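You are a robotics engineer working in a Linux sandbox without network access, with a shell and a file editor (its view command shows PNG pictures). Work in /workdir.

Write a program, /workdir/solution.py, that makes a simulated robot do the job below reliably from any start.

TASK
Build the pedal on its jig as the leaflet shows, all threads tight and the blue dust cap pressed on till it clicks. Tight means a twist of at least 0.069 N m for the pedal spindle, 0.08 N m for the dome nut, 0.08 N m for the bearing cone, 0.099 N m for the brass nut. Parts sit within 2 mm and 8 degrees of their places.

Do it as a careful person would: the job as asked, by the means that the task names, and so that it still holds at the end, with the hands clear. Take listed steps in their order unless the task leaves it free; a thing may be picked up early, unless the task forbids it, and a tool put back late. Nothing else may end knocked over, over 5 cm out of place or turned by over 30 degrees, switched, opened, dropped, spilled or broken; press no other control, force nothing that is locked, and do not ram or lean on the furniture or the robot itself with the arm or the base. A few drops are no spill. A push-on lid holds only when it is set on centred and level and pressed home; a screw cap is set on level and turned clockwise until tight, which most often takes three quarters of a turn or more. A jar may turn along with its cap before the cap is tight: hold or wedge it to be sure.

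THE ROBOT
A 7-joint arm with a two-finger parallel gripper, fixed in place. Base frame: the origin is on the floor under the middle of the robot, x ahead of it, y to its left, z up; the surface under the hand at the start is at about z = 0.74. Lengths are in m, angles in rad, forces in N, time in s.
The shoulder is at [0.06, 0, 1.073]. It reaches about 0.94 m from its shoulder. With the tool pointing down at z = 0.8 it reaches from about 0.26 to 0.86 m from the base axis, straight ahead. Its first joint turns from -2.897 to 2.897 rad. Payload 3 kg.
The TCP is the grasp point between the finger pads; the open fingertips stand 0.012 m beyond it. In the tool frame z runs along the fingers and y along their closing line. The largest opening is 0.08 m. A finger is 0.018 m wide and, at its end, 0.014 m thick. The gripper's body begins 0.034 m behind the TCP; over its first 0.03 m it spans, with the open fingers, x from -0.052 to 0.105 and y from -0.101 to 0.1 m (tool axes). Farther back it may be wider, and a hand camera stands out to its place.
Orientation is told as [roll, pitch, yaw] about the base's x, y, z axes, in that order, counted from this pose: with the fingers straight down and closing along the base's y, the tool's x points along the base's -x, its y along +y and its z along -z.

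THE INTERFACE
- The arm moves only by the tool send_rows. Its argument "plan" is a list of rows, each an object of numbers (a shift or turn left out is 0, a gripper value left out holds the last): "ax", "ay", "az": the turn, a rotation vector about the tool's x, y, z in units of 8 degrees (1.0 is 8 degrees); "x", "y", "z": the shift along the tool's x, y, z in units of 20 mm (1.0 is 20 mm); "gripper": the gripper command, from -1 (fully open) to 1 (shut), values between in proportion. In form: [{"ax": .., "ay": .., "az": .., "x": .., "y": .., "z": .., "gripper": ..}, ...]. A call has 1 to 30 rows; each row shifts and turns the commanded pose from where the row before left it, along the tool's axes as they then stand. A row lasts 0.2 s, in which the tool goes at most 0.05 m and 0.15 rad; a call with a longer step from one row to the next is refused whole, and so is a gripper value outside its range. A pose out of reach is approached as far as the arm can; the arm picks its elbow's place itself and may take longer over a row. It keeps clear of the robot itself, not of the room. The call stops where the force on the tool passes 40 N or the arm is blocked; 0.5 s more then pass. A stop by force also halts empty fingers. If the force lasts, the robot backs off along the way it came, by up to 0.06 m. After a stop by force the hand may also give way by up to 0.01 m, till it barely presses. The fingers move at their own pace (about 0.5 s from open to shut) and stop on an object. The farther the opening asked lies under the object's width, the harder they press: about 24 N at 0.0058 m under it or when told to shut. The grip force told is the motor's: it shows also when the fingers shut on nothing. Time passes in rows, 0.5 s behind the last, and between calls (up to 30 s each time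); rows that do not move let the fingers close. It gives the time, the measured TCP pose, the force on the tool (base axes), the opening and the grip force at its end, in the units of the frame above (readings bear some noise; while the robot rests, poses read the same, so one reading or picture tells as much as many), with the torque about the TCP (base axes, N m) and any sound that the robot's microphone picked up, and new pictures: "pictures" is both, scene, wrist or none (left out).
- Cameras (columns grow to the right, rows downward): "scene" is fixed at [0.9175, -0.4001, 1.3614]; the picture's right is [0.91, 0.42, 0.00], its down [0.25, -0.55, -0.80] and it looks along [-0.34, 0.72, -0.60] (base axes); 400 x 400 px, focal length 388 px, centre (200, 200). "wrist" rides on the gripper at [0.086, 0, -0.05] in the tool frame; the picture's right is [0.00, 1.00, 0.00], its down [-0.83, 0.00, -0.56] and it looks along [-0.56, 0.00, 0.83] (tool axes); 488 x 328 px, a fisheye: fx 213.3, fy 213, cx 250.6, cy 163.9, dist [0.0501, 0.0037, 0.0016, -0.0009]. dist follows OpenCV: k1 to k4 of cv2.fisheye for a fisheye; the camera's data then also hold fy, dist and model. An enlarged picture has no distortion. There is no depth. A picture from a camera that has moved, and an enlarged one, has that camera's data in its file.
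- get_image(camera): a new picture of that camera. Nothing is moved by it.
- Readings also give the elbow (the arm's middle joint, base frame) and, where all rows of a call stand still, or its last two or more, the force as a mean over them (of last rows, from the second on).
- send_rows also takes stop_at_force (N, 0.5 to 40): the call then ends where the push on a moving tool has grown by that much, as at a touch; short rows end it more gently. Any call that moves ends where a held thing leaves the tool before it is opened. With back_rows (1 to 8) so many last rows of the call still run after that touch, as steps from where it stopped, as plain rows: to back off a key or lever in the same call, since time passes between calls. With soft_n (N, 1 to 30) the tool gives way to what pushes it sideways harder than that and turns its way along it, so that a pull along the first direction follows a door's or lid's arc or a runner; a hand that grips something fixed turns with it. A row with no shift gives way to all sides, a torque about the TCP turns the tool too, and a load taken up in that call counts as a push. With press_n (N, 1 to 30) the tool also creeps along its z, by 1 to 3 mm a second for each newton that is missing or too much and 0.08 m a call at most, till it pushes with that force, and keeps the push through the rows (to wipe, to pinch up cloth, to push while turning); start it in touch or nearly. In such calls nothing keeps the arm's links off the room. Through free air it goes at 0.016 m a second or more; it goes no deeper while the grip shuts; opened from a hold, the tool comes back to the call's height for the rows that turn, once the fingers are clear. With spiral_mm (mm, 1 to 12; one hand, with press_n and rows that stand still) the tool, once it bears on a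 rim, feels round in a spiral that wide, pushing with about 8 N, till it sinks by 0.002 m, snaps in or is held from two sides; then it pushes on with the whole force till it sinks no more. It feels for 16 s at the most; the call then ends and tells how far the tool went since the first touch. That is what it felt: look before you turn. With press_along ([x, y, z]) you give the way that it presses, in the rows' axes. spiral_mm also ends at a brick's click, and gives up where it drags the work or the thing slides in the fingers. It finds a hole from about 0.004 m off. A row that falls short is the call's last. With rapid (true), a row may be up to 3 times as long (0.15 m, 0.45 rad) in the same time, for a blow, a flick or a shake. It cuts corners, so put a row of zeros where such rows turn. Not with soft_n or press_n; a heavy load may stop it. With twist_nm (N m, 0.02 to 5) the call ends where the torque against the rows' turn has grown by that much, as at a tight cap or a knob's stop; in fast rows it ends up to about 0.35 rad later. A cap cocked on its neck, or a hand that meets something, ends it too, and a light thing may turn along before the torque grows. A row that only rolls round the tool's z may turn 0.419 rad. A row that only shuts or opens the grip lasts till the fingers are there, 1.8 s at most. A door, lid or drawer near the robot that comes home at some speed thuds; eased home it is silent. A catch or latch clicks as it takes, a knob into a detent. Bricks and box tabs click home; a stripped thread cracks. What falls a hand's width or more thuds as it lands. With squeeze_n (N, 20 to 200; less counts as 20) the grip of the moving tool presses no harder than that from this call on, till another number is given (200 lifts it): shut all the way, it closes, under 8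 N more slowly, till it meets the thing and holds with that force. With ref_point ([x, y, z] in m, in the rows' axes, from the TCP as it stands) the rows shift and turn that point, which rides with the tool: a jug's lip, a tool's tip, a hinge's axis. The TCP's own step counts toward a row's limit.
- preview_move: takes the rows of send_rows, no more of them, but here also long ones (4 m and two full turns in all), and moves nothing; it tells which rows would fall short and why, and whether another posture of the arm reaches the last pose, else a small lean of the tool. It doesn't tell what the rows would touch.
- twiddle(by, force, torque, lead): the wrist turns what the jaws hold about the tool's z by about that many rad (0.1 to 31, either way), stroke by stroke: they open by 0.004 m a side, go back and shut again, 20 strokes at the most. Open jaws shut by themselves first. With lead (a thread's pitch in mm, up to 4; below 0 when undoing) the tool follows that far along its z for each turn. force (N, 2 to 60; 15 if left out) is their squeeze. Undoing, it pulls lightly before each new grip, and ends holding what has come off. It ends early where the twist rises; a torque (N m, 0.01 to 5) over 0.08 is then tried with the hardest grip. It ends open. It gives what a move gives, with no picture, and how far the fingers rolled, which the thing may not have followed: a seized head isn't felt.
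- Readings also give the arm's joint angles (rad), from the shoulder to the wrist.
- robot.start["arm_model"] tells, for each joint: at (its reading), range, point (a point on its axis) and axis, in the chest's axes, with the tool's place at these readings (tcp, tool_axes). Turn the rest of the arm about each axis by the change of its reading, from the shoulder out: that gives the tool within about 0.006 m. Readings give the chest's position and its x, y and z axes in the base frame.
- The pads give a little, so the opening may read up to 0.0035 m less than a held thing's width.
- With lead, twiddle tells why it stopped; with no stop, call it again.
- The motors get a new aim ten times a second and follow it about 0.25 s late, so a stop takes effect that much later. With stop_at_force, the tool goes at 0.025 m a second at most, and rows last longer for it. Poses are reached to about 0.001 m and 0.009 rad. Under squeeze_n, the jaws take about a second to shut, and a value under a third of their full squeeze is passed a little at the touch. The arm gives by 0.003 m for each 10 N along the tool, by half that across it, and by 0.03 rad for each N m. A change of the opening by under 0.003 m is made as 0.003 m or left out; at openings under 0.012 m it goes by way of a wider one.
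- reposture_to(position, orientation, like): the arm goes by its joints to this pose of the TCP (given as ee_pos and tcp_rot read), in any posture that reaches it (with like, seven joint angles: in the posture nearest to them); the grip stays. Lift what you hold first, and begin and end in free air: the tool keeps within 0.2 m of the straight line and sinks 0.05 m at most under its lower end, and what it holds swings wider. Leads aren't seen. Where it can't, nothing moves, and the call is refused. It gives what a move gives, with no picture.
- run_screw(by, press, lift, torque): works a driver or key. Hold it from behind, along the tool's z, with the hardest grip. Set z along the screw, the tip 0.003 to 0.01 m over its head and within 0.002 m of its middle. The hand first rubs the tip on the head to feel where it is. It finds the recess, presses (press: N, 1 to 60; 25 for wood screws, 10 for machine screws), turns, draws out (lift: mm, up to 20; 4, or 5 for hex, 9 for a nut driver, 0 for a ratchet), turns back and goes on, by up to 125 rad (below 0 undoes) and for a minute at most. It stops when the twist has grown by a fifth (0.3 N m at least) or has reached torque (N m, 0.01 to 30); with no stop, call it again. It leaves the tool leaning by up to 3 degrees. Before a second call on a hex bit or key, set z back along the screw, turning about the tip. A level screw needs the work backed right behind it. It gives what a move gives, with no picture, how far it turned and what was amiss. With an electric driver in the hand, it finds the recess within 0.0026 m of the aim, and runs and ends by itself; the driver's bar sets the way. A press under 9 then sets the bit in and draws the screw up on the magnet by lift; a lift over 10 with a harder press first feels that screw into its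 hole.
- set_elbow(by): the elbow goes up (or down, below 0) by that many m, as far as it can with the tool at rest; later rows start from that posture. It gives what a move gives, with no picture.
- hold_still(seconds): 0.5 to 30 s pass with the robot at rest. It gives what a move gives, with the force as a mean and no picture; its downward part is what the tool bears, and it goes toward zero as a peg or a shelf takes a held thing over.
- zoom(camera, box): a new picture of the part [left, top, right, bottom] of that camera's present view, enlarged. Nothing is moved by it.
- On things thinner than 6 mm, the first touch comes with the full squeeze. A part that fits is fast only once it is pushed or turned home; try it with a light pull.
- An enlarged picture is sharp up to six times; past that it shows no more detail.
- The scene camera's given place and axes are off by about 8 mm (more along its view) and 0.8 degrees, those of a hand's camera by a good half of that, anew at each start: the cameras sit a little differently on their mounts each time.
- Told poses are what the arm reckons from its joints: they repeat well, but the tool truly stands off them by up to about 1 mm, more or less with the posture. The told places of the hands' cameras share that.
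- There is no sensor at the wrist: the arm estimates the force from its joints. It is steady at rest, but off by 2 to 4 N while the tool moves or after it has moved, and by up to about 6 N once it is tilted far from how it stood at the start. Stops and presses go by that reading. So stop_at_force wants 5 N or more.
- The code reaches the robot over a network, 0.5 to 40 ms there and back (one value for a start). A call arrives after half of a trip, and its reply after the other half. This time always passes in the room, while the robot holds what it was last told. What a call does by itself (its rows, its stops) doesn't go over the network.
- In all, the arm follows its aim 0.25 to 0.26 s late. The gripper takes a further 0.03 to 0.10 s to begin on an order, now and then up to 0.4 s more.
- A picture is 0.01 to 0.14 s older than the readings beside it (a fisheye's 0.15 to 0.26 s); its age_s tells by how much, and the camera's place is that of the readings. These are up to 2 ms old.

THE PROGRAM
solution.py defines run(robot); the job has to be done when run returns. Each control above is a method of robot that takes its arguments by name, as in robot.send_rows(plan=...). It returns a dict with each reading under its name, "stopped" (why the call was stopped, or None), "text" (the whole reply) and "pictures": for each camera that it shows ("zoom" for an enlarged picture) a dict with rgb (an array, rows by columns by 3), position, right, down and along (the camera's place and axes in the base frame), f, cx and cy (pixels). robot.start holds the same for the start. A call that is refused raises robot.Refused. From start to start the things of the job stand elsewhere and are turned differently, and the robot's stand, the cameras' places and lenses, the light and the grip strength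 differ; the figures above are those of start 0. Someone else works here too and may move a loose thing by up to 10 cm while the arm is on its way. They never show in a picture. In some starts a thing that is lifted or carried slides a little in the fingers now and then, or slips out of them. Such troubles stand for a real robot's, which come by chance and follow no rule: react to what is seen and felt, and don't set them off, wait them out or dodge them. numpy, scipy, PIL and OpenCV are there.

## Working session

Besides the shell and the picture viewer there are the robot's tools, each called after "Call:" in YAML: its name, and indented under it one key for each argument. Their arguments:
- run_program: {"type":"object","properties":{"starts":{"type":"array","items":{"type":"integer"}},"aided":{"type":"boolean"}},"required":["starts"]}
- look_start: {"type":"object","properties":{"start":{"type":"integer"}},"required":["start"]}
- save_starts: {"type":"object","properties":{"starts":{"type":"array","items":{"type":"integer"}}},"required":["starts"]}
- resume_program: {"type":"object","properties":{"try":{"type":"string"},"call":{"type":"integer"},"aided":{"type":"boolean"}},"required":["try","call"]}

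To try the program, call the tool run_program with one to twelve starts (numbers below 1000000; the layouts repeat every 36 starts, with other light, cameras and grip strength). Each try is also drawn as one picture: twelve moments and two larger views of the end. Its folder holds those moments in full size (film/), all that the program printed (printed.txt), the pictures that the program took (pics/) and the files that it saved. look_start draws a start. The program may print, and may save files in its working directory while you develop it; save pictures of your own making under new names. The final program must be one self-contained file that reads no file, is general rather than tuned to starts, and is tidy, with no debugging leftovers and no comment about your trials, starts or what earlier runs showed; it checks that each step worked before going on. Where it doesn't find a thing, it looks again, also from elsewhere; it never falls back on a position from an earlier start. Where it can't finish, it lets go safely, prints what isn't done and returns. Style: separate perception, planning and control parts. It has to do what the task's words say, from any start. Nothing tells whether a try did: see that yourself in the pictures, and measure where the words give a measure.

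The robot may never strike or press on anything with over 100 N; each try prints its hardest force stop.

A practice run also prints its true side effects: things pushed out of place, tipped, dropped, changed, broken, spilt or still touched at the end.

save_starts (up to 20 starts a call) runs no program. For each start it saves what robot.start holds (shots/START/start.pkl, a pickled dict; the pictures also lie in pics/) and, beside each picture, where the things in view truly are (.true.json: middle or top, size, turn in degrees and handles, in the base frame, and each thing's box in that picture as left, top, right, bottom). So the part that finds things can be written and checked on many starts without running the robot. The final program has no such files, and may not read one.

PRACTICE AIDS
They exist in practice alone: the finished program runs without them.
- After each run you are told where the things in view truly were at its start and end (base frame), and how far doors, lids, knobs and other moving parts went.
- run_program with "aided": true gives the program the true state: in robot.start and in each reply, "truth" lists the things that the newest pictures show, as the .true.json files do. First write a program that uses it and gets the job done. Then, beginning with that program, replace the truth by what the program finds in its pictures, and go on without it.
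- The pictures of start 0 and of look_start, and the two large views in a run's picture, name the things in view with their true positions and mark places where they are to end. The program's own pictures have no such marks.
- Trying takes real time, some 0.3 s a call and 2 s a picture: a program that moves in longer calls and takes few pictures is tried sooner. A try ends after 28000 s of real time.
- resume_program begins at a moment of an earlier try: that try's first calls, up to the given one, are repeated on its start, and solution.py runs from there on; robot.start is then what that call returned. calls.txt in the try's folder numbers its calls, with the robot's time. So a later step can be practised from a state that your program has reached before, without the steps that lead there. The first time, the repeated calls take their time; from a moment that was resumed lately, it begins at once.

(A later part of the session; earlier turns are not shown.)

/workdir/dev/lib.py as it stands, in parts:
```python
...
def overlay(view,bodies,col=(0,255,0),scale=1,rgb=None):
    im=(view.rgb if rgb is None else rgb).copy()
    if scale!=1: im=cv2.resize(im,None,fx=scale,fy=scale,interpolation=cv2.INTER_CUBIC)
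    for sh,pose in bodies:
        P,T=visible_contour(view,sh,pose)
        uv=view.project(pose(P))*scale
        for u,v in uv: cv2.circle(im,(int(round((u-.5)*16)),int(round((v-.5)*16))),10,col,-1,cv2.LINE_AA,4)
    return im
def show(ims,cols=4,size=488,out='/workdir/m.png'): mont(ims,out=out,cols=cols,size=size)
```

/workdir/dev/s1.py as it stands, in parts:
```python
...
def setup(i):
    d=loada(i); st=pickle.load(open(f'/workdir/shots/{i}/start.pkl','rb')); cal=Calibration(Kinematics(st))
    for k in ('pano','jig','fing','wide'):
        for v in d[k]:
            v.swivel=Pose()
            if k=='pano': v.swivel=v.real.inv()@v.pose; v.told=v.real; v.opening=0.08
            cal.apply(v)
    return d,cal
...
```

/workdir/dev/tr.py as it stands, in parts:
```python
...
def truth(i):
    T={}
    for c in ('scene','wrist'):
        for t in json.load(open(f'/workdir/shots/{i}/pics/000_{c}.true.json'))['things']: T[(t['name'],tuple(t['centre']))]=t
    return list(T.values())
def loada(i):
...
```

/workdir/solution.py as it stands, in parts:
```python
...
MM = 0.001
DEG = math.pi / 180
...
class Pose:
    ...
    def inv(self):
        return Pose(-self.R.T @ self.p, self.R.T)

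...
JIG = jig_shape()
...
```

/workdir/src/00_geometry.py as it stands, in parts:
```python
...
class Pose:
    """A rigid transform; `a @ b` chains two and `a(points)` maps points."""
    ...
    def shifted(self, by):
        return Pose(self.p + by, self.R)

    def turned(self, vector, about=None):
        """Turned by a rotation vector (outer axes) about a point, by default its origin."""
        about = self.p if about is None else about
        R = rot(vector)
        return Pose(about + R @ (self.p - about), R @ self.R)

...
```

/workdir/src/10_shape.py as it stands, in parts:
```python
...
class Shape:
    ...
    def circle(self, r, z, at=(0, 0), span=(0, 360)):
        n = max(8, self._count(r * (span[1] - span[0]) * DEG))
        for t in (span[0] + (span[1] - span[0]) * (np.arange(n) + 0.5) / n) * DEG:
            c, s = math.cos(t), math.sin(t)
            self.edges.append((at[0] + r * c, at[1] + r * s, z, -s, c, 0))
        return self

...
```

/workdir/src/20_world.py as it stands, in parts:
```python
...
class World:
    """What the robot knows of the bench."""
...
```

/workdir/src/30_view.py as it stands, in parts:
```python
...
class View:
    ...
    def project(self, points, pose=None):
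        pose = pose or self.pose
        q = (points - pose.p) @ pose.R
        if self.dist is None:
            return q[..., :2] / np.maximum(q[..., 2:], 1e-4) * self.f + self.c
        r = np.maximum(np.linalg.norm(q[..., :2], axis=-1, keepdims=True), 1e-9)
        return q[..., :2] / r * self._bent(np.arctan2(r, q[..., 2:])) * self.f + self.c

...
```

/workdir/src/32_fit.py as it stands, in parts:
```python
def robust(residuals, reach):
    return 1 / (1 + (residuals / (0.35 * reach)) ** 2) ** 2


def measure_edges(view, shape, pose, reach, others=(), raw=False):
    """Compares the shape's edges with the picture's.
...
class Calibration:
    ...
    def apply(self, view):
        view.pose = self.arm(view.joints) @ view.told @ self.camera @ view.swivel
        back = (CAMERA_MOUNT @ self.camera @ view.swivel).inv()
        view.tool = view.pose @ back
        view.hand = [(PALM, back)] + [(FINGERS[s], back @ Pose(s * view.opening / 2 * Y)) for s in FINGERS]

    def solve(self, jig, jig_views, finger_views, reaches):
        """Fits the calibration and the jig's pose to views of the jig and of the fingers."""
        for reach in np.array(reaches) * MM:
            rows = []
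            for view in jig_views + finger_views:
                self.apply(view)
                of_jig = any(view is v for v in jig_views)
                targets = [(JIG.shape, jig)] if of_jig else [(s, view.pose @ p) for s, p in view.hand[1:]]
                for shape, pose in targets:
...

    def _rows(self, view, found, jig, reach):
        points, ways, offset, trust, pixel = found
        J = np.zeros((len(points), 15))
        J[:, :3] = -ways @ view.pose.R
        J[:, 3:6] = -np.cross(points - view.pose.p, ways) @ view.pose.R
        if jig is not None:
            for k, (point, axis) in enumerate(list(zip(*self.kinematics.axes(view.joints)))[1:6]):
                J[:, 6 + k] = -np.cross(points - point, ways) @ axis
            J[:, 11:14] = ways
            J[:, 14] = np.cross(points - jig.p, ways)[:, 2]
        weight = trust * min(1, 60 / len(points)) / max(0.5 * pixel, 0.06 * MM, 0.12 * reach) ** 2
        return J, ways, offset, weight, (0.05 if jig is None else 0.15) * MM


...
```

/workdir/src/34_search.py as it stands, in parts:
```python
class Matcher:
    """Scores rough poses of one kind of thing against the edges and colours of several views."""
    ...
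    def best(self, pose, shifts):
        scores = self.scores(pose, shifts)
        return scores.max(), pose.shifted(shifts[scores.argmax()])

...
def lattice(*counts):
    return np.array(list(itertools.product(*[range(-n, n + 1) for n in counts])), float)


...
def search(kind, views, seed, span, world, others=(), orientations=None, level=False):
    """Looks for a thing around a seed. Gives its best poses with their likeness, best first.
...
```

```bash
cd /workdir; cat dev/a1.py dev/s1.py dev/tr.py dev/lib.py dev/x.py dev/mk.sh dev/l.sh dev/mont.py; cat dev/p.py
```

```text
def chroma(rgb):
    log=np.log(cv2.GaussianBlur(rgb.astype(np.float32),(0,0),0.7)+6); return log.mean(2),log[...,0]-log[...,1],log[...,2]-log[...,1]
def rough(view,level):
    xs=np.arange(-1.0,1.0,0.004); grid=np.stack([*np.meshgrid(xs,xs),np.full((len(xs),)*2,level+0.012)],-1)
    px=view.project(grid); ok=view.inside(px)&((grid-view.pose.p)@view.pose.R[:,2]>0.05)
    L,u,v=[sample(c,px) for c in chroma(view.rgb)]
    teal=((u<-0.12)&(abs(v)<0.3)&(v<-0.6*u+0.05)&ok).astype(np.float32); wood=((u>0.05)&(v<-0.17)&(u-v>0.33)&ok).astype(np.float32)
    f=lambda a,r:cv2.blur(a,(r,r))
    sc=f(teal,21)*((f(wood,61)*61**2-f(wood,35)*35**2)/(61**2-35**2))**2*(np.hypot(grid[...,0],grid[...,1])<0.95)
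    return grid[np.unravel_index(sc.argmax(),sc.shape)]-[0,0,0.012]
def run(robot):
    arm=Arm(robot); eye=Eye(robot,arm); kin=arm.kinematics; world=World(); out={'pano':[],'jig':[],'fing':[],'wide':[]}
    c=rough(View(robot.start['pictures']['scene']),0.74)
    no=int(os.getcwd().split('start')[-1]); T=json.load(open(f'/workdir/shots/{no}/pics/000_scene.true.json'))['things']
    yaw={7:180,18:-94}.get(no,-45)*DEG; jig=upright(c,yaw)
    world.leaflet.pose=jig@Pose([0,0.13,0.02]); space=Space(world,kin,world.bodies())
    def go(T):
        q=space.posture(T)
        if q is None or not space.hand_fits(T,0.08,0.01): log('skip',fmt(T)); return False
        path=space.route(arm.aim,arm.joints,T,q,arm.opening,None); ahead=kin.follow(arm.joints,path); t=arm.reply['time']
        if ahead is None or abs(ahead[-1]-q).max()>0.6:
            a,b,e=space.swing(arm.aim,arm.joints,T,arm.opening,None); arm.move(a); t1=arm.reply['time']; q0=arm.joints
            try: st=arm.reposture(b,e)
            except robot.Refused as x: log('REFUSED',x); return False
            log('swing z %.3f'%a.p[2],st,'dt %.1f'%(arm.reply['time']-t1),e-q0); st=arm.move(T,0.03); ahead=[q]
        else: st=arm.run(path)
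        log('go',len(path),st,'pred',abs(arm.joints-ahead[-1]).max().round(2),'dq',abs(arm.joints-q).max().round(2),'err',np.round(arm.pose.gap(T),4),'dt %.1f'%(arm.reply['time']-t)); return True
    def cam(p,yaw,z,lean=0):
        R=tool_axes(yaw,lean); p=p-R@CAMERA_MOUNT.p; p[2]=z; return Pose(p,R)
    def pano(frame,span):
        v=eye.panorama(frame,span); w=eye.wide(); v.real=w.pose; v.joints=w.joints; out['pano'].append(v); out['wide'].append(w); snap(v.rgb,'pano')
    b=heading(c); go(cam(c-0.15*along(b),b,1.07)); pano(upright(c,b-math.pi/2),(0.28,0.28))
    f=yaw+math.pi/2
    for k,(dy,lean,back,z) in enumerate([(0,20,.19,.91),(55,0,.1,.89),(105,0,.1,.88),(0,0,.09,.88),(-55,0,.1,.89),(-105,0,.1,.88)]):
        if go(cam(c-back*along(f+dy*DEG),f+dy*DEG,z,lean*DEG)): out['jig'].append(eye.close(jig(JIG.hull),12*MM))
        if k<3:
            w=(0.08,0.02,0.05)[k]; arm.grip(w)
            for q in ((1,-1) if w>0.03 else (0,)): out['fing'].append(eye.close(arm.pose([0,q*(w/2+0.006),0]),0.022))
    arm.grip(0.08)
    for x,m in ((0.22,0.12),(-0.02,-0.02),(-0.26,-0.2)):
        if go(cam(jig([x,-0.18,0]),f,1.08)): pano(jig@Pose([m,0.045,0]),(0.76 if abs(x)<.1 else 0.56,0.56))
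    for k in out:
        for v in out[k]: v.hand=(); v._tone=None
    pickle.dump({k:[v.__dict__|{a:(b.p,b.R) for a,b in v.__dict__.items() if isinstance(b,Pose)} for v in out[k]] for k in out}|{'rough':c},open('/workdir/data/a%d.pkl'%no,'wb'))
    log('cpu',time.process_time(),'real',time.time()-T0)
from tr import *
def setup(i):
    d=loada(i); st=pickle.load(open(f'/workdir/shots/{i}/start.pkl','rb')); cal=Calibration(Kinematics(st))
    for k in ('pano','jig','fing','wide'):
        for v in d[k]:
            v.swivel=Pose()
            if k=='pano': v.swivel=v.real.inv()@v.pose; v.told=v.real; v.opening=0.08
            cal.apply(v)
    return d,cal
if __name__=='__main__':
  ims=[]
  for i in SEEN:
    d,cal=setup(i); w=World(); t=time.time(); v=d['pano'][0]
    r=search(JIG,[v],(d['rough']+0.02*Z,-Z),0.045,w,level=True); t1=time.time()-t
    jig=cal.solve(r[0][1],d['jig'],d['fing'],(5,4,3,2,1.5,1,.7,.5,.35,.3))
    print(i,[(round(s,2),round(p.yaw/DEG)) for s,p in r],r[0][1].p,'%.2f'%t1,'->',np.round(jig.p*1e3,1),round(jig.yaw/DEG,2),np.round(edge_support(JIG.shape,jig,d['jig'])[0],2),np.round(cal.values*1e3,1),'%.1f'%(time.time()-t))
    pickle.dump((cal.values,jig.p,jig.R),open(f'/workdir/data/c{i}.pkl','wb'))
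    pal=np.array([(0,0,0),(120,80,40),(220,190,120),(230,230,230),(50,50,50),(0,150,150),(0,0,255),(255,0,0),(255,130,0),(200,200,0)],np.uint8)
    if i in (0,5,7,10): ims.append(pal[d['pano'][2].colours])
  show(ims,2,900)
from lib import *
def truth(i):
    T={}
    for c in ('scene','wrist'):
        for t in json.load(open(f'/workdir/shots/{i}/pics/000_{c}.true.json'))['things']: T[(t['name'],tuple(t['centre']))]=t
    return list(T.values())
def loada(i):
    d=pickle.load(open(f'/workdir/data/a{i}.pkl','rb')); out={'rough':d.pop('rough')}
    for k,l in d.items():
        out[k]=[]
        for x in l:
            v=View.__new__(View); v.__dict__.update(x)
            for a in ('told','pose','tool','real'):
                if a in x: setattr(v,a,Pose(*x[a]))
            out[k].append(v)
    return out
SEEN=[0,1,3,4,5,6,7,8,9,10,11,13]
import glob as _g, sys as _s, pickle, json, time
_s.path.insert(0,'/workdir/dev')
for _f in sorted(_g.glob('/workdir/src/*.py')):
    exec(compile(open(_f).read(),_f,'exec'),globals())
np.set_printoptions(precision=3,suppress=True,linewidth=200)
from mont import mont
def overlay(view,bodies,col=(0,255,0),scale=1,rgb=None):
    im=(view.rgb if rgb is None else rgb).copy()
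    if scale!=1: im=cv2.resize(im,None,fx=scale,fy=scale,interpolation=cv2.INTER_CUBIC)
    for sh,pose in bodies:
        P,T=visible_contour(view,sh,pose)
        uv=view.project(pose(P))*scale
        for u,v in uv: cv2.circle(im,(int(round((u-.5)*16)),int(round((v-.5)*16))),10,col,-1,cv2.LINE_AA,4)
    return im
def show(ims,cols=4,size=488,out='/workdir/m.png'): mont(ims,out=out,cols=cols,size=size)
"""experiment helpers; exec'd by dev solution.py"""
exec(open('/workdir/dev/lib.py').read())
import os
LOG=open('log.txt','a',buffering=1)
def log(*a): print(*a,file=LOG)
def fmt(p): return '%s yaw %.1f tilt %.1f'%(np.round(p.p*1e3,2),p.yaw/DEG,p.tilt/DEG)
def say(arm,tag=''):
    r=arm.reply; log(tag,'t',r['time'],'(%d)'%(time.time()-T0),np.round(arm.pose.p*1e3,1),'F',r['contact_force'],'T',r['ft_torque'],'open %.1f'%(r['opening']*1e3),r['gripper_force'],'|',' | '.join(l for l in r['text'].split('\n') if l.split(':')[0] not in ('time','ee_pos','tcp_rot','contact_force','ft_torque','opening','gripper_force','joint angles','elbow','chest position','chest axes',"joints allow a turn about the tool's z of",'stops so far')))
N=[0]; T0=time.time()
def snap(im,tag):
    N[0]+=1; cv2.imwrite('o%03d_%s.png'%(N[0],tag.replace(' ','_')),im[...,::-1])
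def scene_zoom(robot,p,half,tag,s=[]):
    if not s: s.append(View(robot.get_image(camera='scene')['pictures']['scene']))
    v=s[0]; u=v.project(np.array(p,float)); h=half*v.scale(p)
    pic=robot.zoom(camera='scene',box=[float(x) for x in (*np.maximum(u-h,0),*np.minimum(u+h,400))])['pictures']['zoom']; snap(pic['rgb'],tag); return pic
#!/bin/bash
# usage: mk.sh experiment.py  -> dev solution.py (snapshot of src + experiment)
cd /workdir
( sed -e 's#^for _f in sorted.*##' -e 's#^    exec(compile.*##' dev/lib.py | head -2; cat src/*.py; sed -e '1,4d' dev/lib.py; sed -e '1,2d' dev/x.py; for f in "$@"; do cat $f; done ) > solution.py
python3 -m py_compile solution.py
#!/bin/bash
# log + montage of the newest run
d=$(ls -d /workdir/runs/* | tail -1); cd $d; sed -e 's/np.float64//g' -e 's/ | mean force[^|]*//' -e 's/\(0\.[0-9][0-9]\)[0-9]\{6,\}/\1/g' -e 's/; the commanded pose.*//' -e 's/T \[[^]]*\] //' log.txt | grep -v "${3:-^\$}" | cut -c1-200; tail -1 calls.txt; python3 /workdir/dev/mont.py ${1:-6} ${2:-320} o*.png
import sys,glob
from PIL import Image, ImageDraw
def mont(files,out='/workdir/m.png',cols=4,size=488):
    n=len(files); cols=min(cols,n); rows=(n+cols-1)//cols
    ims=[Image.open(f).convert('RGB') if isinstance(f,str) else Image.fromarray(f) for f in files]
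    h=max(int(size*i.height/i.width) for i in ims)
    W=Image.new('RGB',(cols*size,rows*h))
    for i,(im,f) in enumerate(zip(ims,files)):
        im=im.resize((size,int(size*im.height/im.width)),Image.LANCZOS)
        ImageDraw.Draw(im).text((3,3),f.split('/')[-1] if isinstance(f,str) else str(i),fill=(255,255,0))
        W.paste(im,((i%cols)*size,(i//cols)*h))
    W.save(out)
if __name__=='__main__':
    cols,size=int(sys.argv[1]),int(sys.argv[2]); mont(sys.argv[3:],cols=cols,size=size)
# physics-test helpers (start 17)
CAL='/workdir/dev/cal53.pkl'
class Rig:
    def __init__(s,robot):
        s.robot=robot
        if 'arm_model' not in robot.start:
            st=pickle.load(open('/workdir/shots/53/start.pkl','rb')); robot.start['arm_model']=st['arm_model']; robot.start['pictures']=st['pictures']
        s.arm=Arm(robot); s.eye=Eye(robot,s.arm); s.kin=s.arm.kinematics
        if not os.path.exists(CAL): s.calibrate()
        val,p,R=pickle.load(open(CAL,'rb')); s.arm.calibration.values=val; s.jig=Pose(p,R); s.arm._read(s.arm.reply)
    def calibrate(s):
        arm,eye=s.arm,s.eye; jig=upright([0.5764,0.3496,0.740],-45*DEG); JV=[];FV=[]
        for k,(yaw,lean,back,z) in enumerate([(45,0,.12,.95),(45,20,.19,.91),(100,0,.1,.89),(150,0,.1,.87),(45,0,.09,.87),(-10,0,.1,.89),(-60,0,.1,.87)]):
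            R=tool_axes(yaw*DEG,lean*DEG); p=jig.p-back*along(yaw*DEG)-R@CAMERA_MOUNT.p; p[2]=z
            s.goto(Pose(p,R),0.9); JV.append(eye.close(jig(JIG.hull),2*MM))
            if k in (0,1,2):
                w=(0.08,0.02,0.05)[k]; arm.grip(w)
                for q in ((1,-1) if w>0.03 else (0,)): FV.append(eye.close(arm.pose([0,q*(w/2+0.006),0]),0.022))
                arm.grip(0.08)
        jig=arm.calibration.solve(jig,JV,FV,(5,4,3,2,1.5,1,.7,.5,.35,.3)); log(fmt(jig),arm.calibration.values*1e3,edge_support(JIG,jig,JV))
        pickle.dump((arm.calibration.values,jig.p,jig.R),open(CAL,'wb'))
    def goto(s,T,safe=0.96):
        arm=s.arm
        if arm.aim.p[2]<safe-1e-3: s.ok(arm.move(arm.aim.shifted([0,0,safe-arm.aim.p[2]]),0.03))
        U=Pose([T.p[0],T.p[1],max(safe,T.p[2])],T.R); q=s.kin.posture(U)
        path=between(arm.aim,U,0.04,0.13); Q=s.kin.follow(arm.joints,path)
        if Q is None or np.abs(Q[-1]-q).max()>0.5: log('reposture',arm.joints,q); s.ok(arm.reposture(U,q))
        s.ok(arm.move(U)); s.ok(arm.move(T,0.03))
    def ok(s,st):
        if st: say(s.arm,'STOP'); raise Trouble(st)
    def view(s,c,half,yaw,z,back=0.09,lean=0,safe=0.96):
        R=tool_axes(yaw*DEG,lean*DEG); p=np.array(c)-back*along(yaw*DEG)-R@CAMERA_MOUNT.p; p[2]=z
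        s.goto(Pose(p,R),safe); return s.eye.close(np.array(c),half)
    def locate(s,name,pose,yaw,spread=(3,3,1,.3,.3,8),dz=0.03,tag=True,dyaw=70):
        sh=SHAPES[name]; top=pose(sh.hull)[:,2].max(); vs=[]
        for k,y in enumerate((yaw+dyaw,yaw)):
            s.goto(Pose([pose.p[0],pose.p[1],top+dz],tool_axes(y*DEG)),0.96 if k==0 else top+dz); vs.append(s.eye.close(pose(sh.hull),4*MM))
        pose=fit_pose(sh,pose,vs,spread); log(name,'at',fmt(pose),edge_support(sh,pose,vs))
        if tag: snap(np.hstack([overlay(v,[(sh,pose)]) for v in vs]),name)
        return pose
    def inhand(s,name,hold,spread=(2,.3,.3,3,3,3),tag=''):
        sh=SHAPES[name]; s.arm.settle(); v=s.eye.close((s.arm.pose@hold)(sh.hull),4*MM); T=v.tool
        p=fit_pose(sh,T@hold,[v],spread,axes=T.R,pivot=hold.inv().p,reaches=(2,1.3,.8,.5,.35,.3))
        h=T.inv()@p; log(name,'in hand',tag,np.round(h.p*1e3,2),np.round(rotvec(h.R@hold.R.T)/DEG,2),'was',np.round(hold.p*1e3,2),edge_support(sh,p,[v]))
        snap(overlay(v,[(sh,p)]),name+'_hand'); return h
    def pic(s,c,half,tag,bodies=()):
        v=s.eye.close(np.array(c),half); snap(overlay(v,bodies),tag); return v
    def scene(s,tag,dz=0.10,half=0.09): scene_zoom(s.robot,s.jig.p+[0,0,dz],half,tag)
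    def take(s,name,pose,yaw,z,width,off=(0,0),squeeze=200,spread=(3,3,.7,.3,.3,8),ydeg=None,dz=0.03,lift=0.03,dyaw=70,period=180):
        arm=s.arm; sh=SHAPES[name]; arm.grip(0.08)
        pose=s.locate(name,pose,yaw,spread,dz=dz,dyaw=dyaw)
        if ydeg is not None: yaw=(pose.yaw+ydeg*DEG+round((yaw*DEG-pose.yaw-ydeg*DEG)/(period*DEG))*period*DEG)/DEG
        G=Pose(pose([off[0],off[1],z]),tool_axes(yaw*DEG))
        arm.grip(min(0.08,width+0.012)); s.ok(arm.move(G.shifted([0,0,dz]))); s.ok(arm.move(G,0.006,stop_at_force=12)); arm.settle(); say(arm,'pre')
        v=s.pic(G.p,0.03,'pre',[(sh,pose)])
        arm.grip(0.0,squeeze_n=squeeze); say(arm,'closed')
        hold=v.tool.inv()@pose; hold.p[1]=0
        hold=s.inhand(name,hold,(.3,1,.05,2,2,2),tag='closed')
        s.ok(arm.shift([0,0,lift],0.005)); say(arm,'lifted')
        return s.inhand(name,hold,(1,.3,.05,2,2,2),tag='lifted')
    def carry(s,name,hold,z,yaw=None,xy=(0,0),tool_yaw=45,safe=1.0):
        """bring the held part upright over the jig"""
        arm=s.arm; T=Pose(arm.aim.p,tool_axes(tool_yaw*DEG)); R=(T@hold).R; R=turn_onto(R[:,2],Z)@R
        if yaw is not None: R=rot(wrap(s.jig.yaw+yaw*DEG-heading(R[:,0]),math.pi if name!='block' else 2*math.pi)*Z)@R
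        s.target=Pose(s.jig([xy[0],xy[1],z]),R)
        s.goto(s.target@hold.inv(),safe); hold=s.inhand(name,hold,(1,.3,.05,2,2,2),tag='over')
        s.ok(arm.move(s.target@hold.inv())); arm.settle(); s.where(hold,'over'); return hold
    def where(s,hold,tag): log(tag,'part in jig',fmt(s.jig.inv()@s.arm.pose@hold))
    def lower(s,hold,z,force=8,step=0.005):
        st=s.arm.move(Pose([*s.target.p[:2],s.jig.p[2]+z],s.target.R)@hold.inv(),step,stop_at_force=force); s.arm.settle(); say(s.arm,'lowered'); s.where(hold,'lowered'); return st
    def release(s,by=0.005):
        s.arm.grip(min(0.08,s.arm.opening+by)); say(s.arm,'released')
    def check(s,name,pose,tag='check',spread=(1,1,3,5,5,5),others=()):
        sh=SHAPES[name]; v=s.eye.close(pose(sh.hull),6*MM); p=fit_pose(sh,pose,[v],spread,others=others)
        log(name,tag,fmt(s.jig.inv()@p),edge_support(sh,p,[v],others)); snap(overlay(v,[(sh,p)]),name+tag)
    def strokes(s,start,sweep,open_w,n,dz=0.0):
        g=float(1-open_w/0.04); k=math.ceil(sweep/0.415); arm=s.arm
        for i in range(n):
            poses=[start]+[start@Pose([0,0,dz*(j+1)/k],rot(sweep*(j+1)/k*Z)) for j in range(k)]; end=poses[-1]; start=start@Pose([0,0,dz])
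            poses+=[end,end]+[start@Pose(R=rot(sweep*(k-j-1)/k*Z)) for j in range(k)]
            rows,last=arm._rows([arm.aim]+poses[1:]); rows[0]['gripper']=1.0; rows[k+2]['gripper']=g
            rep=arm._read(s.robot.send_rows(plan=rows,squeeze_n=20)); arm._aim=last; s.ok(rep['stopped'])
        return start
    def tighten(s,start,sweep,torque,name,nut,n=8,force=15):
        arm=s.arm
        for i in range(n):
            arm.twiddle(by=sweep,lead=1.0,torque=torque,force=force); say(arm,'tw'); done='rose' in arm.reply['text']
            s.ok(arm.move(start,turn=0.14)); nut=s.zof(name,nut,tag='n' if done else None); say(arm,'back')
            if done: break
        return nut
    def zof(s,name,pose,others=(),tag=None):
        sh=SHAPES[name]; v=s.eye.close(pose(sh.hull),5*MM); best=None
        for a in (0,20,40):
            p=fit_pose(sh,pose.turned(a*DEG*Z),[v],(.1,.1,2,.3,.3,15),others=others,reaches=(1.5,1,.7,.5,.35)); q=edge_support(sh,p,[v],others)[0]
            if best is None or q>best[0]: best=(q,p)
        log(name,'now',fmt(s.jig.inv()@best[1]),'%.2f'%best[0])
        if tag: snap(overlay(v,[(sh,best[1])]),tag)
        return best[1]
```

```bash
cd /workdir/dev; cat > s2.py <<'EOF'
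from s1 import *
ims=[]
for i in (9,10):
    d,cal=setup(i); w=World()
    r=search(JIG,[d['pano'][0]],(d['rough']+0.02*Z,-Z),0.045,w,level=True)
    for v in d['jig']: ims.append(overlay(v,[(JIG.shape,r[0][1])]))
    print(i,len(d['jig']),r[0][0],r[0][1].p,r[0][1].yaw/DEG)
show(ims,6,300)
EOF
python3 s2.py; python3 - <<'EOF'
import sys; sys.path.insert(0,'/workdir/dev')
from tr import *
d=loada(5); cv2.imwrite('/workdir/m2.png',cv2.resize(d['pano'][2].rgb[...,::-1],None,fx=0.8,fy=0.8,interpolation=cv2.INTER_AREA))
EOF
```

```text
9 6 0.38018187769181494 [0.576 0.351 0.74 ] -44.406949753247474
10 6 0.7184197291194019 [0.606 0.381 0.74 ] -45.02334464460252
```

View /workdir/m.png

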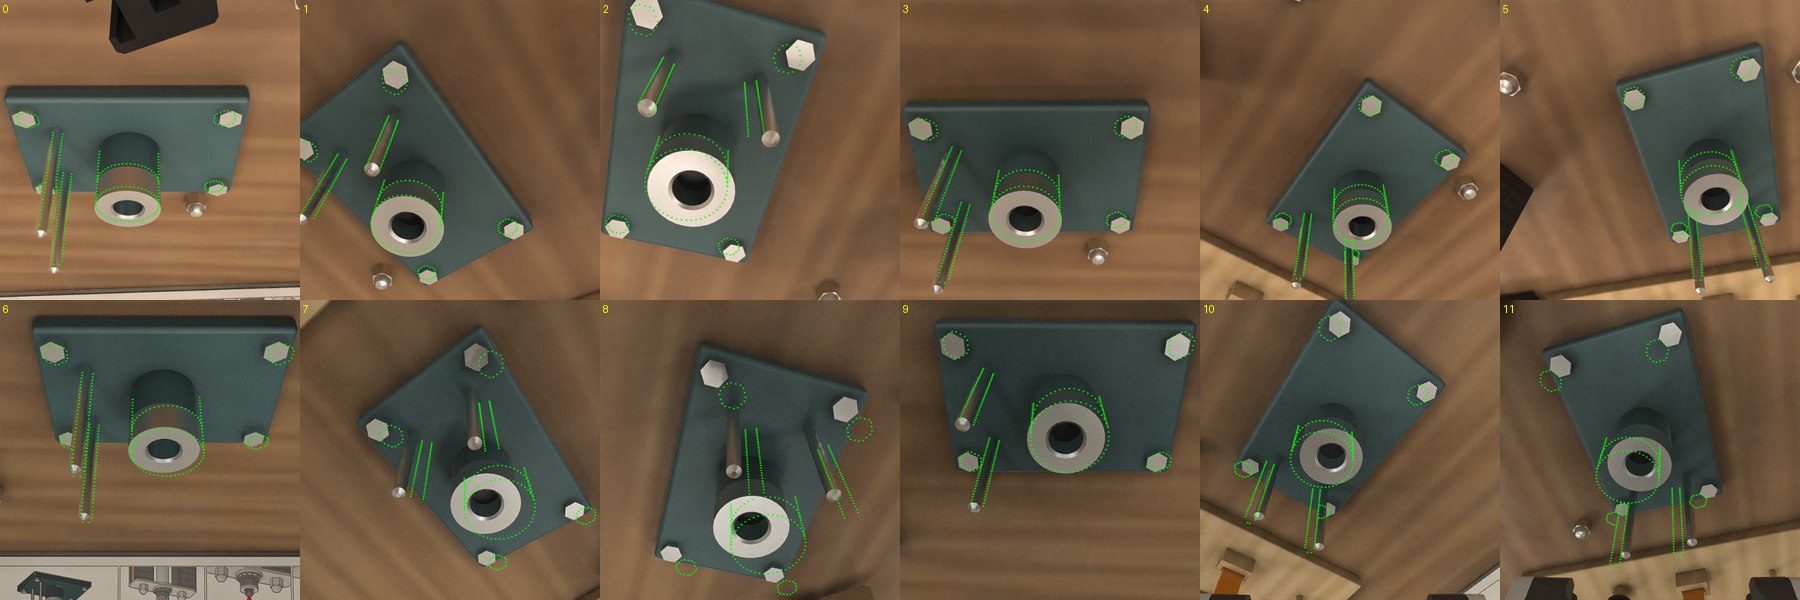

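View /workdir/m2.png

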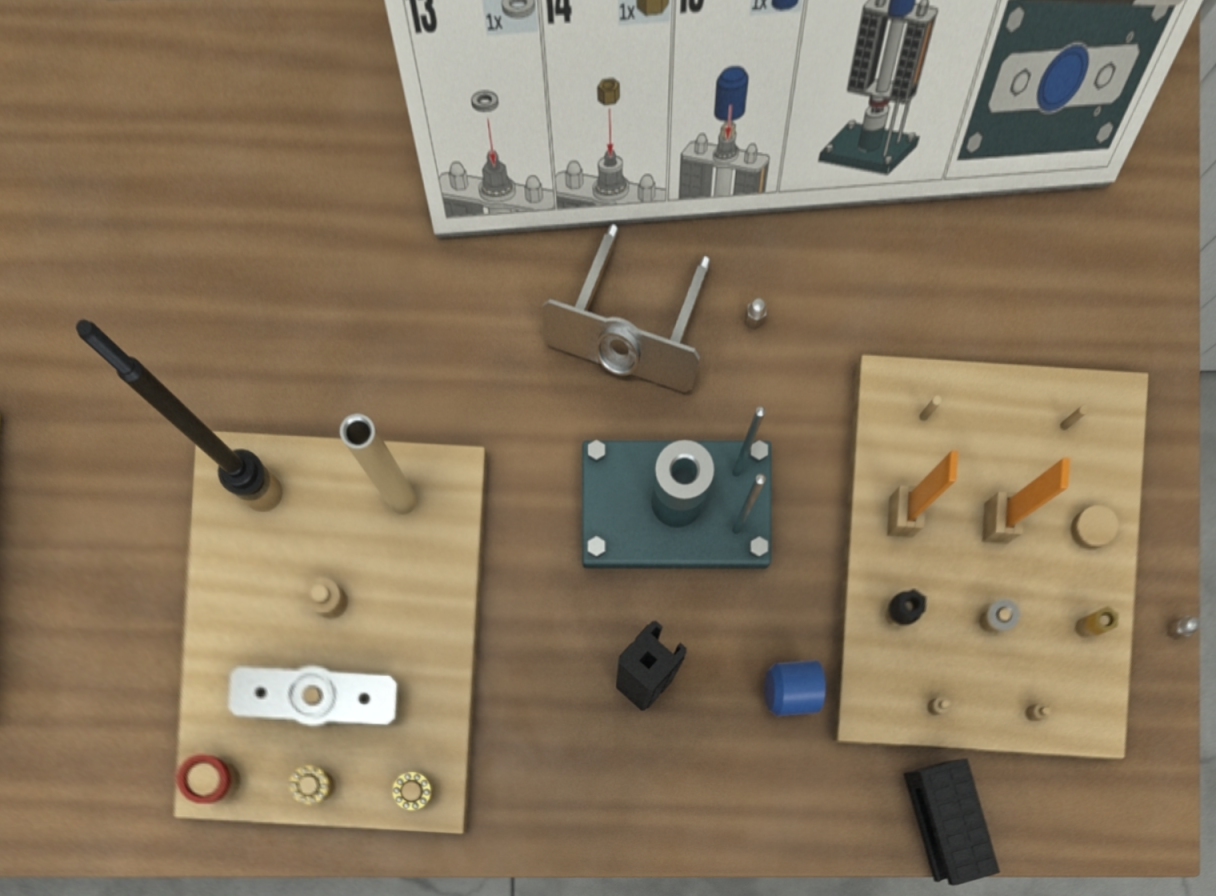

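```bash
cd /workdir; python3 - <<'EOF'
import re
s=open('src/32_fit.py').read()
a=s.index('    def solve(self, jig, jig_views'); b=s.index('    def _rows(self, view, found')
new='''    def solve(self, jig, jig_views, finger_views):
        """Fits the calibration and the jig's pose to views of the jig and of the fingers."""
        rows = []
        for view in jig_views:
            matcher = Matcher(JIG, [view], jig(JIG.shape.centre), 0.02, 2 * MM)
            shift = matcher.best(jig, 1.5 * MM * lattice(13, 13, 0))[1].p - jig.p
            found = measure_edges(view, JIG.shape, jig, MM)
            if found:
                points, ways, _, trust, pixel = found
                rows.append(self._rows(view, (points, ways, ways @ shift, np.ones_like(trust), pixel), jig, 20 * MM))
        jig = self._adjust(jig, rows, 20 * MM, 0.3 * MM)
        for reach in np.array([4, 3, 2.5, 2, 1.5, 1, 0.7, 0.5, 0.35, 0.3]) * MM:
            rows = []
            for view in jig_views + finger_views:
                self.apply(view)
                of_jig = any(view is v for v in jig_views)
                targets = [(JIG.shape, jig)] if of_jig else [(s, view.pose @ p) for s, p in view.hand[1:]]
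                for shape, pose in targets:
                    found = measure_edges(view, shape, pose, reach, raw=not of_jig)
                    if found:
                        rows.append(self._rows(view, found, jig if of_jig else None, reach))
            jig = self._adjust(jig, rows, reach, 20 * MM)
        for view in jig_views + finger_views:
            self.apply(view)
        return jig

    def _adjust(self, jig, rows, reach, height_slack):
        stiffness = np.diag(1 / np.r_[self.PRIOR, 20 * MM, 20 * MM, height_slack, 0.1] ** 2)
        step, shifts = np.zeros(15), np.zeros((len(rows), 3))
        for rounds in range(6):
            H, g, blocks = stiffness.copy(), -stiffness @ np.r_[self.values, np.zeros(4)], []
            for (J, S, offset, weight, slack), shift in zip(rows, shifts):
                w = weight * robust(offset - J @ step - S @ shift, reach * (2 if rounds == 0 else 1))
                cross = S.T @ (J * w[:, None])
                inverse = np.linalg.inv(S.T @ (S * w[:, None]) + np.eye(3) / slack ** 2)
                own = S.T @ (w * offset)
                H += J.T @ (J * w[:, None]) - cross.T @ inverse @ cross
                g += J.T @ (w * offset) - cross.T @ inverse @ own
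                blocks.append((inverse, cross, own))
            step = np.linalg.solve(H, g)
            shifts = np.array([inverse @ (own - cross @ step) for inverse, cross, own in blocks])
        self.values += step[:11]
        return jig.turned(step[14] * Z).shifted(step[11:14])

'''
open('src/32_fit.py','w').write(s[:a]+new+s[b:])
EOF
cd dev; sed -i 's/,(5,4,3,2,1.5,1,.7,.5,.35,.3))/)/' s1.py; python3 s1.py; python3 -c "
from tr import *
for t in truth(5): print({k:v for k,v in t.items() if k not in ('box',)})" | cut -c1-220
```

```text
0 [(np.float64(0.49), -45), (np.float64(0.32), 16)] [0.652 0.277 0.74 ] 0.13 -> [647.1 278.8 739.6] -45.06 0.74 [-3.1 -0.3 -2.6  6.1 16.7  2.2  0.6 -0.1  0.1  0.3 -0.5] 0.6
1 [(np.float64(0.71), -45)] [0.646 0.348 0.74 ] 0.11 -> [647.3 349.9 740.1] -45.01 0.83 [ 0.3  0.5  1.2 -1.6  1.   4.8  0.1  0.3 -0.6  0.  -0.1] 0.6
3 [(np.float64(0.7), -45), (np.float64(0.45), 135)] [0.642 0.49  0.74 ] 0.13 -> [647.5 491.  740.2] -45.07 0.8 [-3.4  2.9  1.9 -1.5  0.   5.1 -0.3 -0.1 -0.9  0.6 -0.7] 0.6
4 [(np.float64(0.47), -45), (np.float64(0.47), -45)] [0.614 0.393 0.74 ] 0.13 -> [611.5 386.3 740.5] -44.93 0.73 [-3.5 -2.4 -2.7  8.1 -0.9 -0.5  0.  -0.2 -0.9  0.1 -0.7] 0.6
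5 [(np.float64(0.65), -45), (np.float64(0.65), -45)] [0.644 0.421 0.74 ] 0.13 -> [646.2 422.3 740. ] -44.87 0.81 [-0.1  1.5  2.9  2.5 -1.5 -4.2 -0.4  0.3 -0.7  1.1 -0.6] 0.6
6 [(np.float64(0.42), -45), (np.float64(0.18), -67)] [0.647 0.28  0.74 ] 0.14 -> [646.5 279.2 739.8] -45.01 0.77 [-2.5 -2.4  6.4  0.3  6.4 -1.6  0.4  0.  -0.  -0.2  0.2] 0.6
7 [(np.float64(0.6), 180), (np.float64(0.34), -129)] [0.541 0.242 0.74 ] 0.13 -> [539.6 244.7 740. ] 179.96 0.79 [ 3.7 -0.4 -2.3 -1.7 -0.5 -3.2  0.7 -0.1  0.4 -0.4 -0.6] 0.6
8 [(np.float64(0.44), -45)] [0.721 0.276 0.74 ] 0.11 -> [717.6 279.6 740. ] -44.91 0.77 [ 1.  -1.2  4.5  4.9  7.9  4.8  0.2 -0.  -0.  -0.1 -0.4] 0.6
9 [(np.float64(0.38), -44), (np.float64(0.38), -44)] [0.576 0.351 0.74 ] 0.14 -> [576.3 349.6 747.9] -45.02 0.72 [-1.1  1.1  4.7 -0.  -3.7  1.9 -0.4 -0.5 -0.5 -0.9 -0.1] 0.6
10 [(np.float64(0.72), -45), (np.float64(0.48), 135)] [0.606 0.381 0.74 ] 0.14 -> [611.9 385.9 740.2] -44.92 0.78 [ 0.1  4.9  3.4 -2.8  3.5 -1.1  0.   0.3 -0.5  0.1  0.2] 0.6
11 [(np.float64(0.68), -45)] [0.61  0.311 0.741] 0.12 -> [611.8 315.4 740.1] -44.93 0.81 [ 1.8 -0.3  3.7 -4.9  2.8 -1.6 -0.1  0.4 -0.7 -0.1 -0.6] 0.6
13 [(np.float64(0.57), -45), (np.float64(0.4), 135)] [0.571 0.418 0.74 ] 0.13 -> [576.6 420.9 740.1] -44.95 0.77 [-1.4  1.   4.4 -7.9 -0.8  6.9 -0.   0.6 -0.6  0.4 -0.2] 0.7
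{'name': 'red seal ring', 'centre': [0.331, 0.496, 0.766], 'size': [0.028, 0.028, 0.005], 'yaw': -48.0, 'tilt': 0, 'foot_top_z': [0.764, 0.769]}
{'name': 'ball cage', 'centre': [0.371, 0.451, 0.764], 'size': [0.022, 0.021, 0.004], 'yaw': -48.0, 'tilt': 0, 'foot_top_z': [0.762, 0.766]}
{'name': 'ball cage', 'centre': [0.411, 0.407, 0.764], 'size': [0.022, 0.021, 0.004], 'yaw': -48.0, 'tilt': 0, 'foot_top_z': [0.762, 0.766]}
{'name': 'rod plate', 'centre': [0.717, 0.524, 0.75], 'size': [0.095, 0.034, 0.086], 'yaw': 116.0, 'tilt': 100, 'foot_top_z': [0.726, 0.775]}
{'name': 'pedal barrel', 'centre': [0.529, 0.539, 0.785], 'size': [0.017, 0.016, 0.07], 'yaw': -48.0, 'tilt': 0, 'foot_top_z': [0.75, 0.82]}
{'name': 'rubber block', 'centre': [0.557, 0.358, 0.775], 'size': [0.029, 0.026, 0.07], 'yaw': 3.0, 'tilt': 0, 'foot_top_z': [0.74, 0.81]}
{'name': 'amber reflector', 'centre': [0.737, 0.318, 0.779], 'size': [0.004, 0.016, 0.058], 'yaw': -49.0, 'tilt': 0, 'foot_top_z': [0.75, 0.808]}
{'name': 'rubber block', 'centre': [0.626, 0.167, 0.753], 'size': [0.029, 0.026, 0.07], 'yaw': 151.0, 'tilt': 90, 'foot_top_z': [0.74, 0.766]}
{'name': 'amber reflector', 'centre': [0.775, 0.274, 0.779], 'size': [0.004, 0.016, 0.058], 'yaw': -49.0, 'tilt': 0, 'foot_top_z': [0.75, 0.808]}
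{'name': 'cup plate', 'centre': [0.41, 0.486, 0.767], 'size': [0.095, 0.034, 0.006], 'yaw': -48.0, 'tilt': 0, 'foot_top_z': [0.764, 0.77]}
{'name': 'cone washer', 'centre': [0.73, 0.234, 0.763], 'size': [0.018, 0.017, 0.002], 'yaw': -49.0, 'tilt': 0, 'foot_top_z': [0.762, 0.764]}
{'name': 'pedal spindle', 'centre': [0.473, 0.602, 0.816], 'size': [0.026, 0.025, 0.129], 'yaw': -48.0, 'tilt': 0, 'foot_top_z': [0.752, 0.881]}
{'name': 'bearing cone', 'centre': [0.692, 0.278, 0.766], 'size': [0.02, 0.019, 0.012], 'yaw': -49.0, 'tilt': 0, 'foot_top_z': [0.76, 0.772]}
{'name': 'blue dust cap', 'centre': [0.614, 0.291, 0.755], 'size': [0.031, 0.031, 0.029], 'yaw': -130.0, 'tilt': 90, 'foot_top_z': [0.736, 0.774]}
```

```bash
cd /workdir/dev; python3 -c "
from tr import *
for t in truth(9): print(t['name'],t['centre'],t['yaw'],t['tilt'],t['foot_top_z'])
for i in range(20):
    print(i,sorted(set(t['foot_top_z'][0] for t in truth(i) if t['name'] in ('pedal barrel','amber reflector'))),end='; ')
"; cat > s2.py <<'EOF'
from s1 import *
ims=[]
for i in (9,):
    d,cal=setup(i); w=World(); val,p,R=pickle.load(open(f'/workdir/data/c{i}.pkl','rb')); cal.values=val
    for v in d['jig']: cal.apply(v); ims.append(overlay(v,[(JIG.shape,Pose(p,R))]))
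show(ims,3,488)
EOF
python3 s2.py
```

```text
red seal ring [0.286, 0.471, 0.766] -54.0 0 [0.764, 0.769]
ball cage [0.321, 0.423, 0.764] -54.0 0 [0.762, 0.766]
ball cage [0.357, 0.374, 0.764] -54.0 0 [0.762, 0.766]
rod plate [0.411, 0.489, 0.8] -54.0 0 [0.757, 0.843]
pedal barrel [0.487, 0.495, 0.785] -54.0 0 [0.75, 0.82]
rubber block [0.476, 0.266, 0.775] -22.0 0 [0.74, 0.81]
amber reflector [0.655, 0.248, 0.779] -47.0 0 [0.75, 0.808]
rubber block [0.507, 0.14, 0.753] -49.0 90 [0.74, 0.766]
amber reflector [0.694, 0.206, 0.779] -47.0 0 [0.75, 0.808]
cup plate [0.363, 0.453, 0.767] -54.0 0 [0.764, 0.77]
cone washer [0.651, 0.164, 0.763] -47.0 0 [0.762, 0.764]
pedal spindle [0.436, 0.563, 0.816] -54.0 0 [0.752, 0.881]
dome nut [0.462, 0.337, 0.746] 36.0 0 [0.74, 0.753]
dome nut [0.589, 0.418, 0.746] -115.0 0 [0.74, 0.753]
bearing cone [0.611, 0.206, 0.766] -47.0 0 [0.76, 0.772]
brass nut [0.691, 0.122, 0.763] -47.0 0 [0.76, 0.767]
0 [0.75]; 1 [0.75]; 2 [0.75]; 3 [0.75]; 4 [0.75]; 5 [0.75]; 6 [0.75]; 7 [0.75]; 8 [0.75]; 9 [0.75]; 10 [0.75]; 11 [0.75]; 12 [0.75]; 13 [0.75]; 14 [0.75]; 15 [0.75]; 16 [0.75]; 17 [0.75]; 18 [0.75]; 19 [0.75]; 
```

View /workdir/m.png

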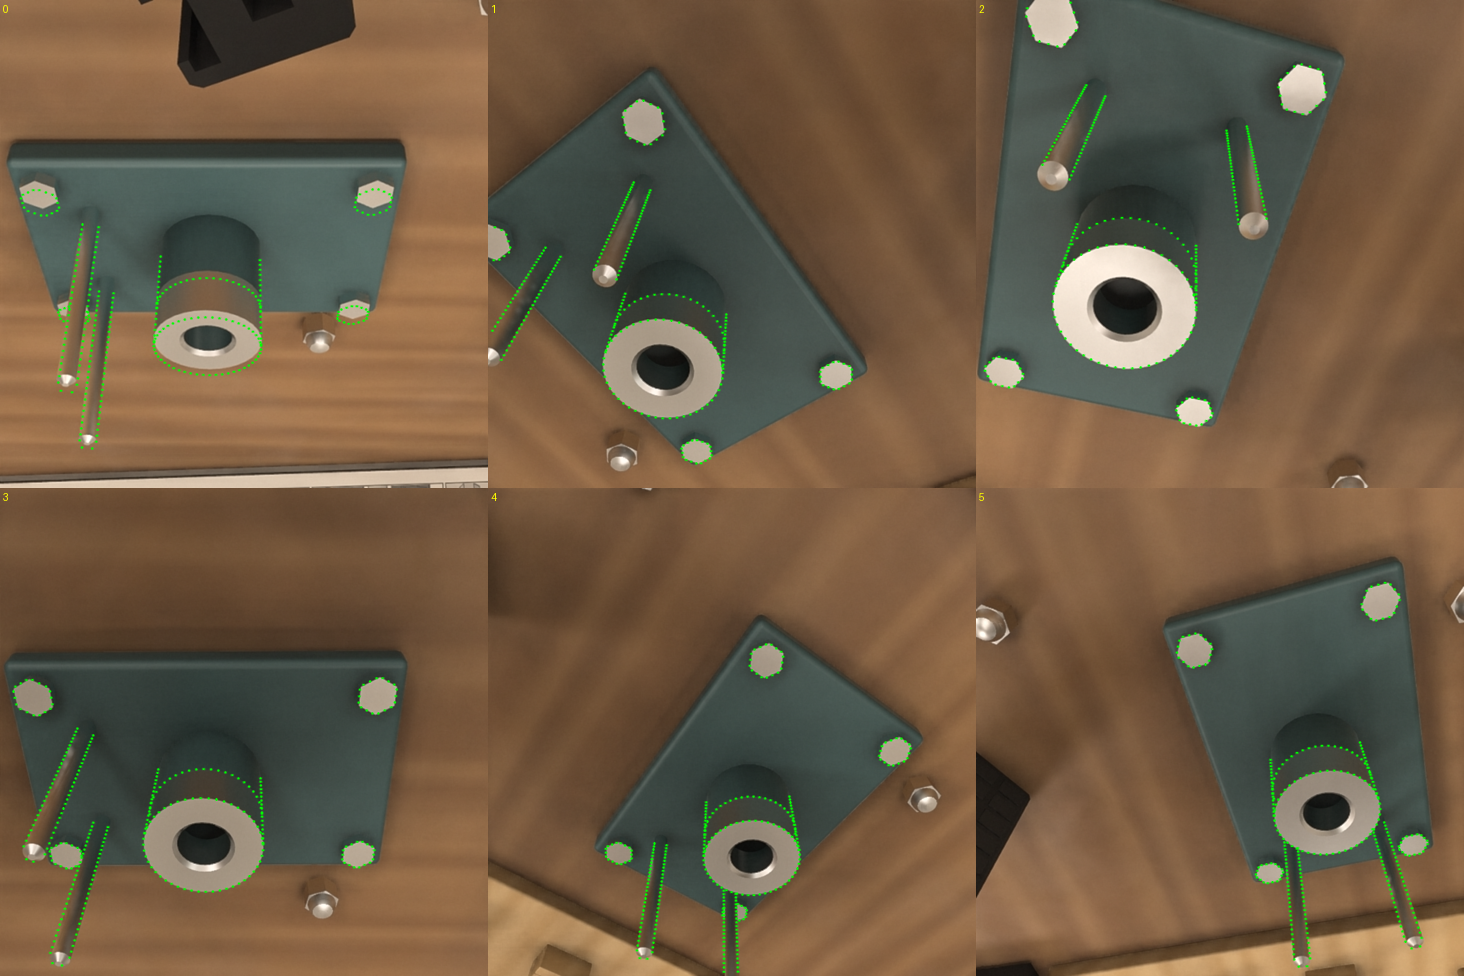

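```bash
cd /workdir; python3 - <<'EOF'
s=open('src/32_fit.py').read()
old=s[s.index("        jig = self._adjust(jig, rows, 20 * MM, 0.3 * MM)"):s.index("                self.apply(view)\n                of_jig")]
new='''        level = jig.p[2]
        jig = self._adjust(jig, rows, 20 * MM, level)
        for i, reach in enumerate(np.array([3, 2, 1.3, 0.8, 1.5, 1, 0.7, 0.5, 0.35, 0.3]) * MM):
            rows = []
            for view in jig_views + finger_views * (i > 3):
'''
s=s.replace(old,new).replace("jig = self._adjust(jig, rows, reach, 20 * MM)","jig = self._adjust(jig, rows, reach, level)")
s=s.replace("def _adjust(self, jig, rows, reach, height_slack):","def _adjust(self, jig, rows, reach, level):").replace("20 * MM, height_slack, 0.1]","20 * MM, MM, 0.1]").replace("-stiffness @ np.r_[self.values, np.zeros(4)], []","-stiffness @ np.r_[self.values, 0, 0, jig.p[2] - level, 0], []")
open('src/32_fit.py','w').write(s)
EOF
cd dev; python3 s1.py | sed 's/.*->//' ; cat > s2.py <<'EOF'
from s1 import *
ims=[]
for i in (9,0,6):
    d,cal=setup(i); w=World(); val,p,R=pickle.load(open(f'/workdir/data/c{i}.pkl','rb')); cal.values=val
    for v in d['fing']:
        cal.apply(v); im=v.rgb.copy()
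        for s,q in v.hand[1:]:
            for u in v.project((v.pose@q)(s.edges[:,:3])): cv2.circle(im,(int(u[0]),int(u[1])),1,(0,255,0),-1)
        ims.append(im)
show(ims,5,360)
EOF
python3 s2.py
```

```text
 [647.2 278.8 739.7] -45.06 0.74 [-3.1 -0.3 -2.6  6.1 16.7  2.2  0.4 -0.1  0.   0.3 -0.5] 0.6
 [647.3 349.9 740.2] -45.01 0.83 [ 0.3  0.5  1.2 -1.7  1.   4.8  0.1  0.3 -0.6  0.  -0. ] 0.5
 [647.4 491.  740.2] -45.07 0.8 [-3.4  2.9  1.9 -1.5  0.   5.1 -0.2 -0.1 -0.9  0.6 -0.7] 0.5
 [611.5 386.3 740.4] -44.93 0.73 [-3.5 -2.4 -2.7  8.1 -0.9 -0.5  0.1 -0.2 -0.9  0.1 -0.7] 0.5
 [646.3 422.3 740.1] -44.88 0.81 [-0.1  1.5  2.9  2.5 -1.6 -4.2 -0.5  0.3 -0.7  1.1 -0.6] 0.6
 [646.6 279.2 739.9] -45.01 0.77 [-2.5 -2.4  6.4  0.3  6.4 -1.6  0.2  0.  -0.1 -0.2  0.2] 0.6
 [539.6 244.7 740. ] 179.96 0.79 [ 3.7 -0.4 -2.3 -1.7 -0.5 -3.3  0.7 -0.1  0.4 -0.4 -0.6] 0.6
 [717.7 279.6 740.1] -44.91 0.77 [ 1.  -1.2  4.5  4.8  7.8  4.8  0.1 -0.  -0.  -0.1 -0.4] 0.5
 [576.5 349.8 740.1] -44.97 0.81 [-1.2 -3.2 11.5  0.8 -3.   0.6 -0.6 -0.6 -0.7 -0.2 -0.2] 0.5
 [611.9 385.8 740.2] -44.92 0.78 [ 0.1  4.9  3.4 -2.8  3.5 -1.2  0.1  0.3 -0.5  0.1  0.2] 0.5
 [611.8 315.4 740.2] -44.93 0.81 [ 1.8 -0.3  3.7 -5.   2.8 -1.6 -0.2  0.4 -0.7 -0.1 -0.6] 0.5
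 [576.6 420.9 740.1] -44.95 0.77 [-1.4  1.   4.4 -8.  -0.8  6.9 -0.1  0.6 -0.6  0.4 -0.2] 0.5
```

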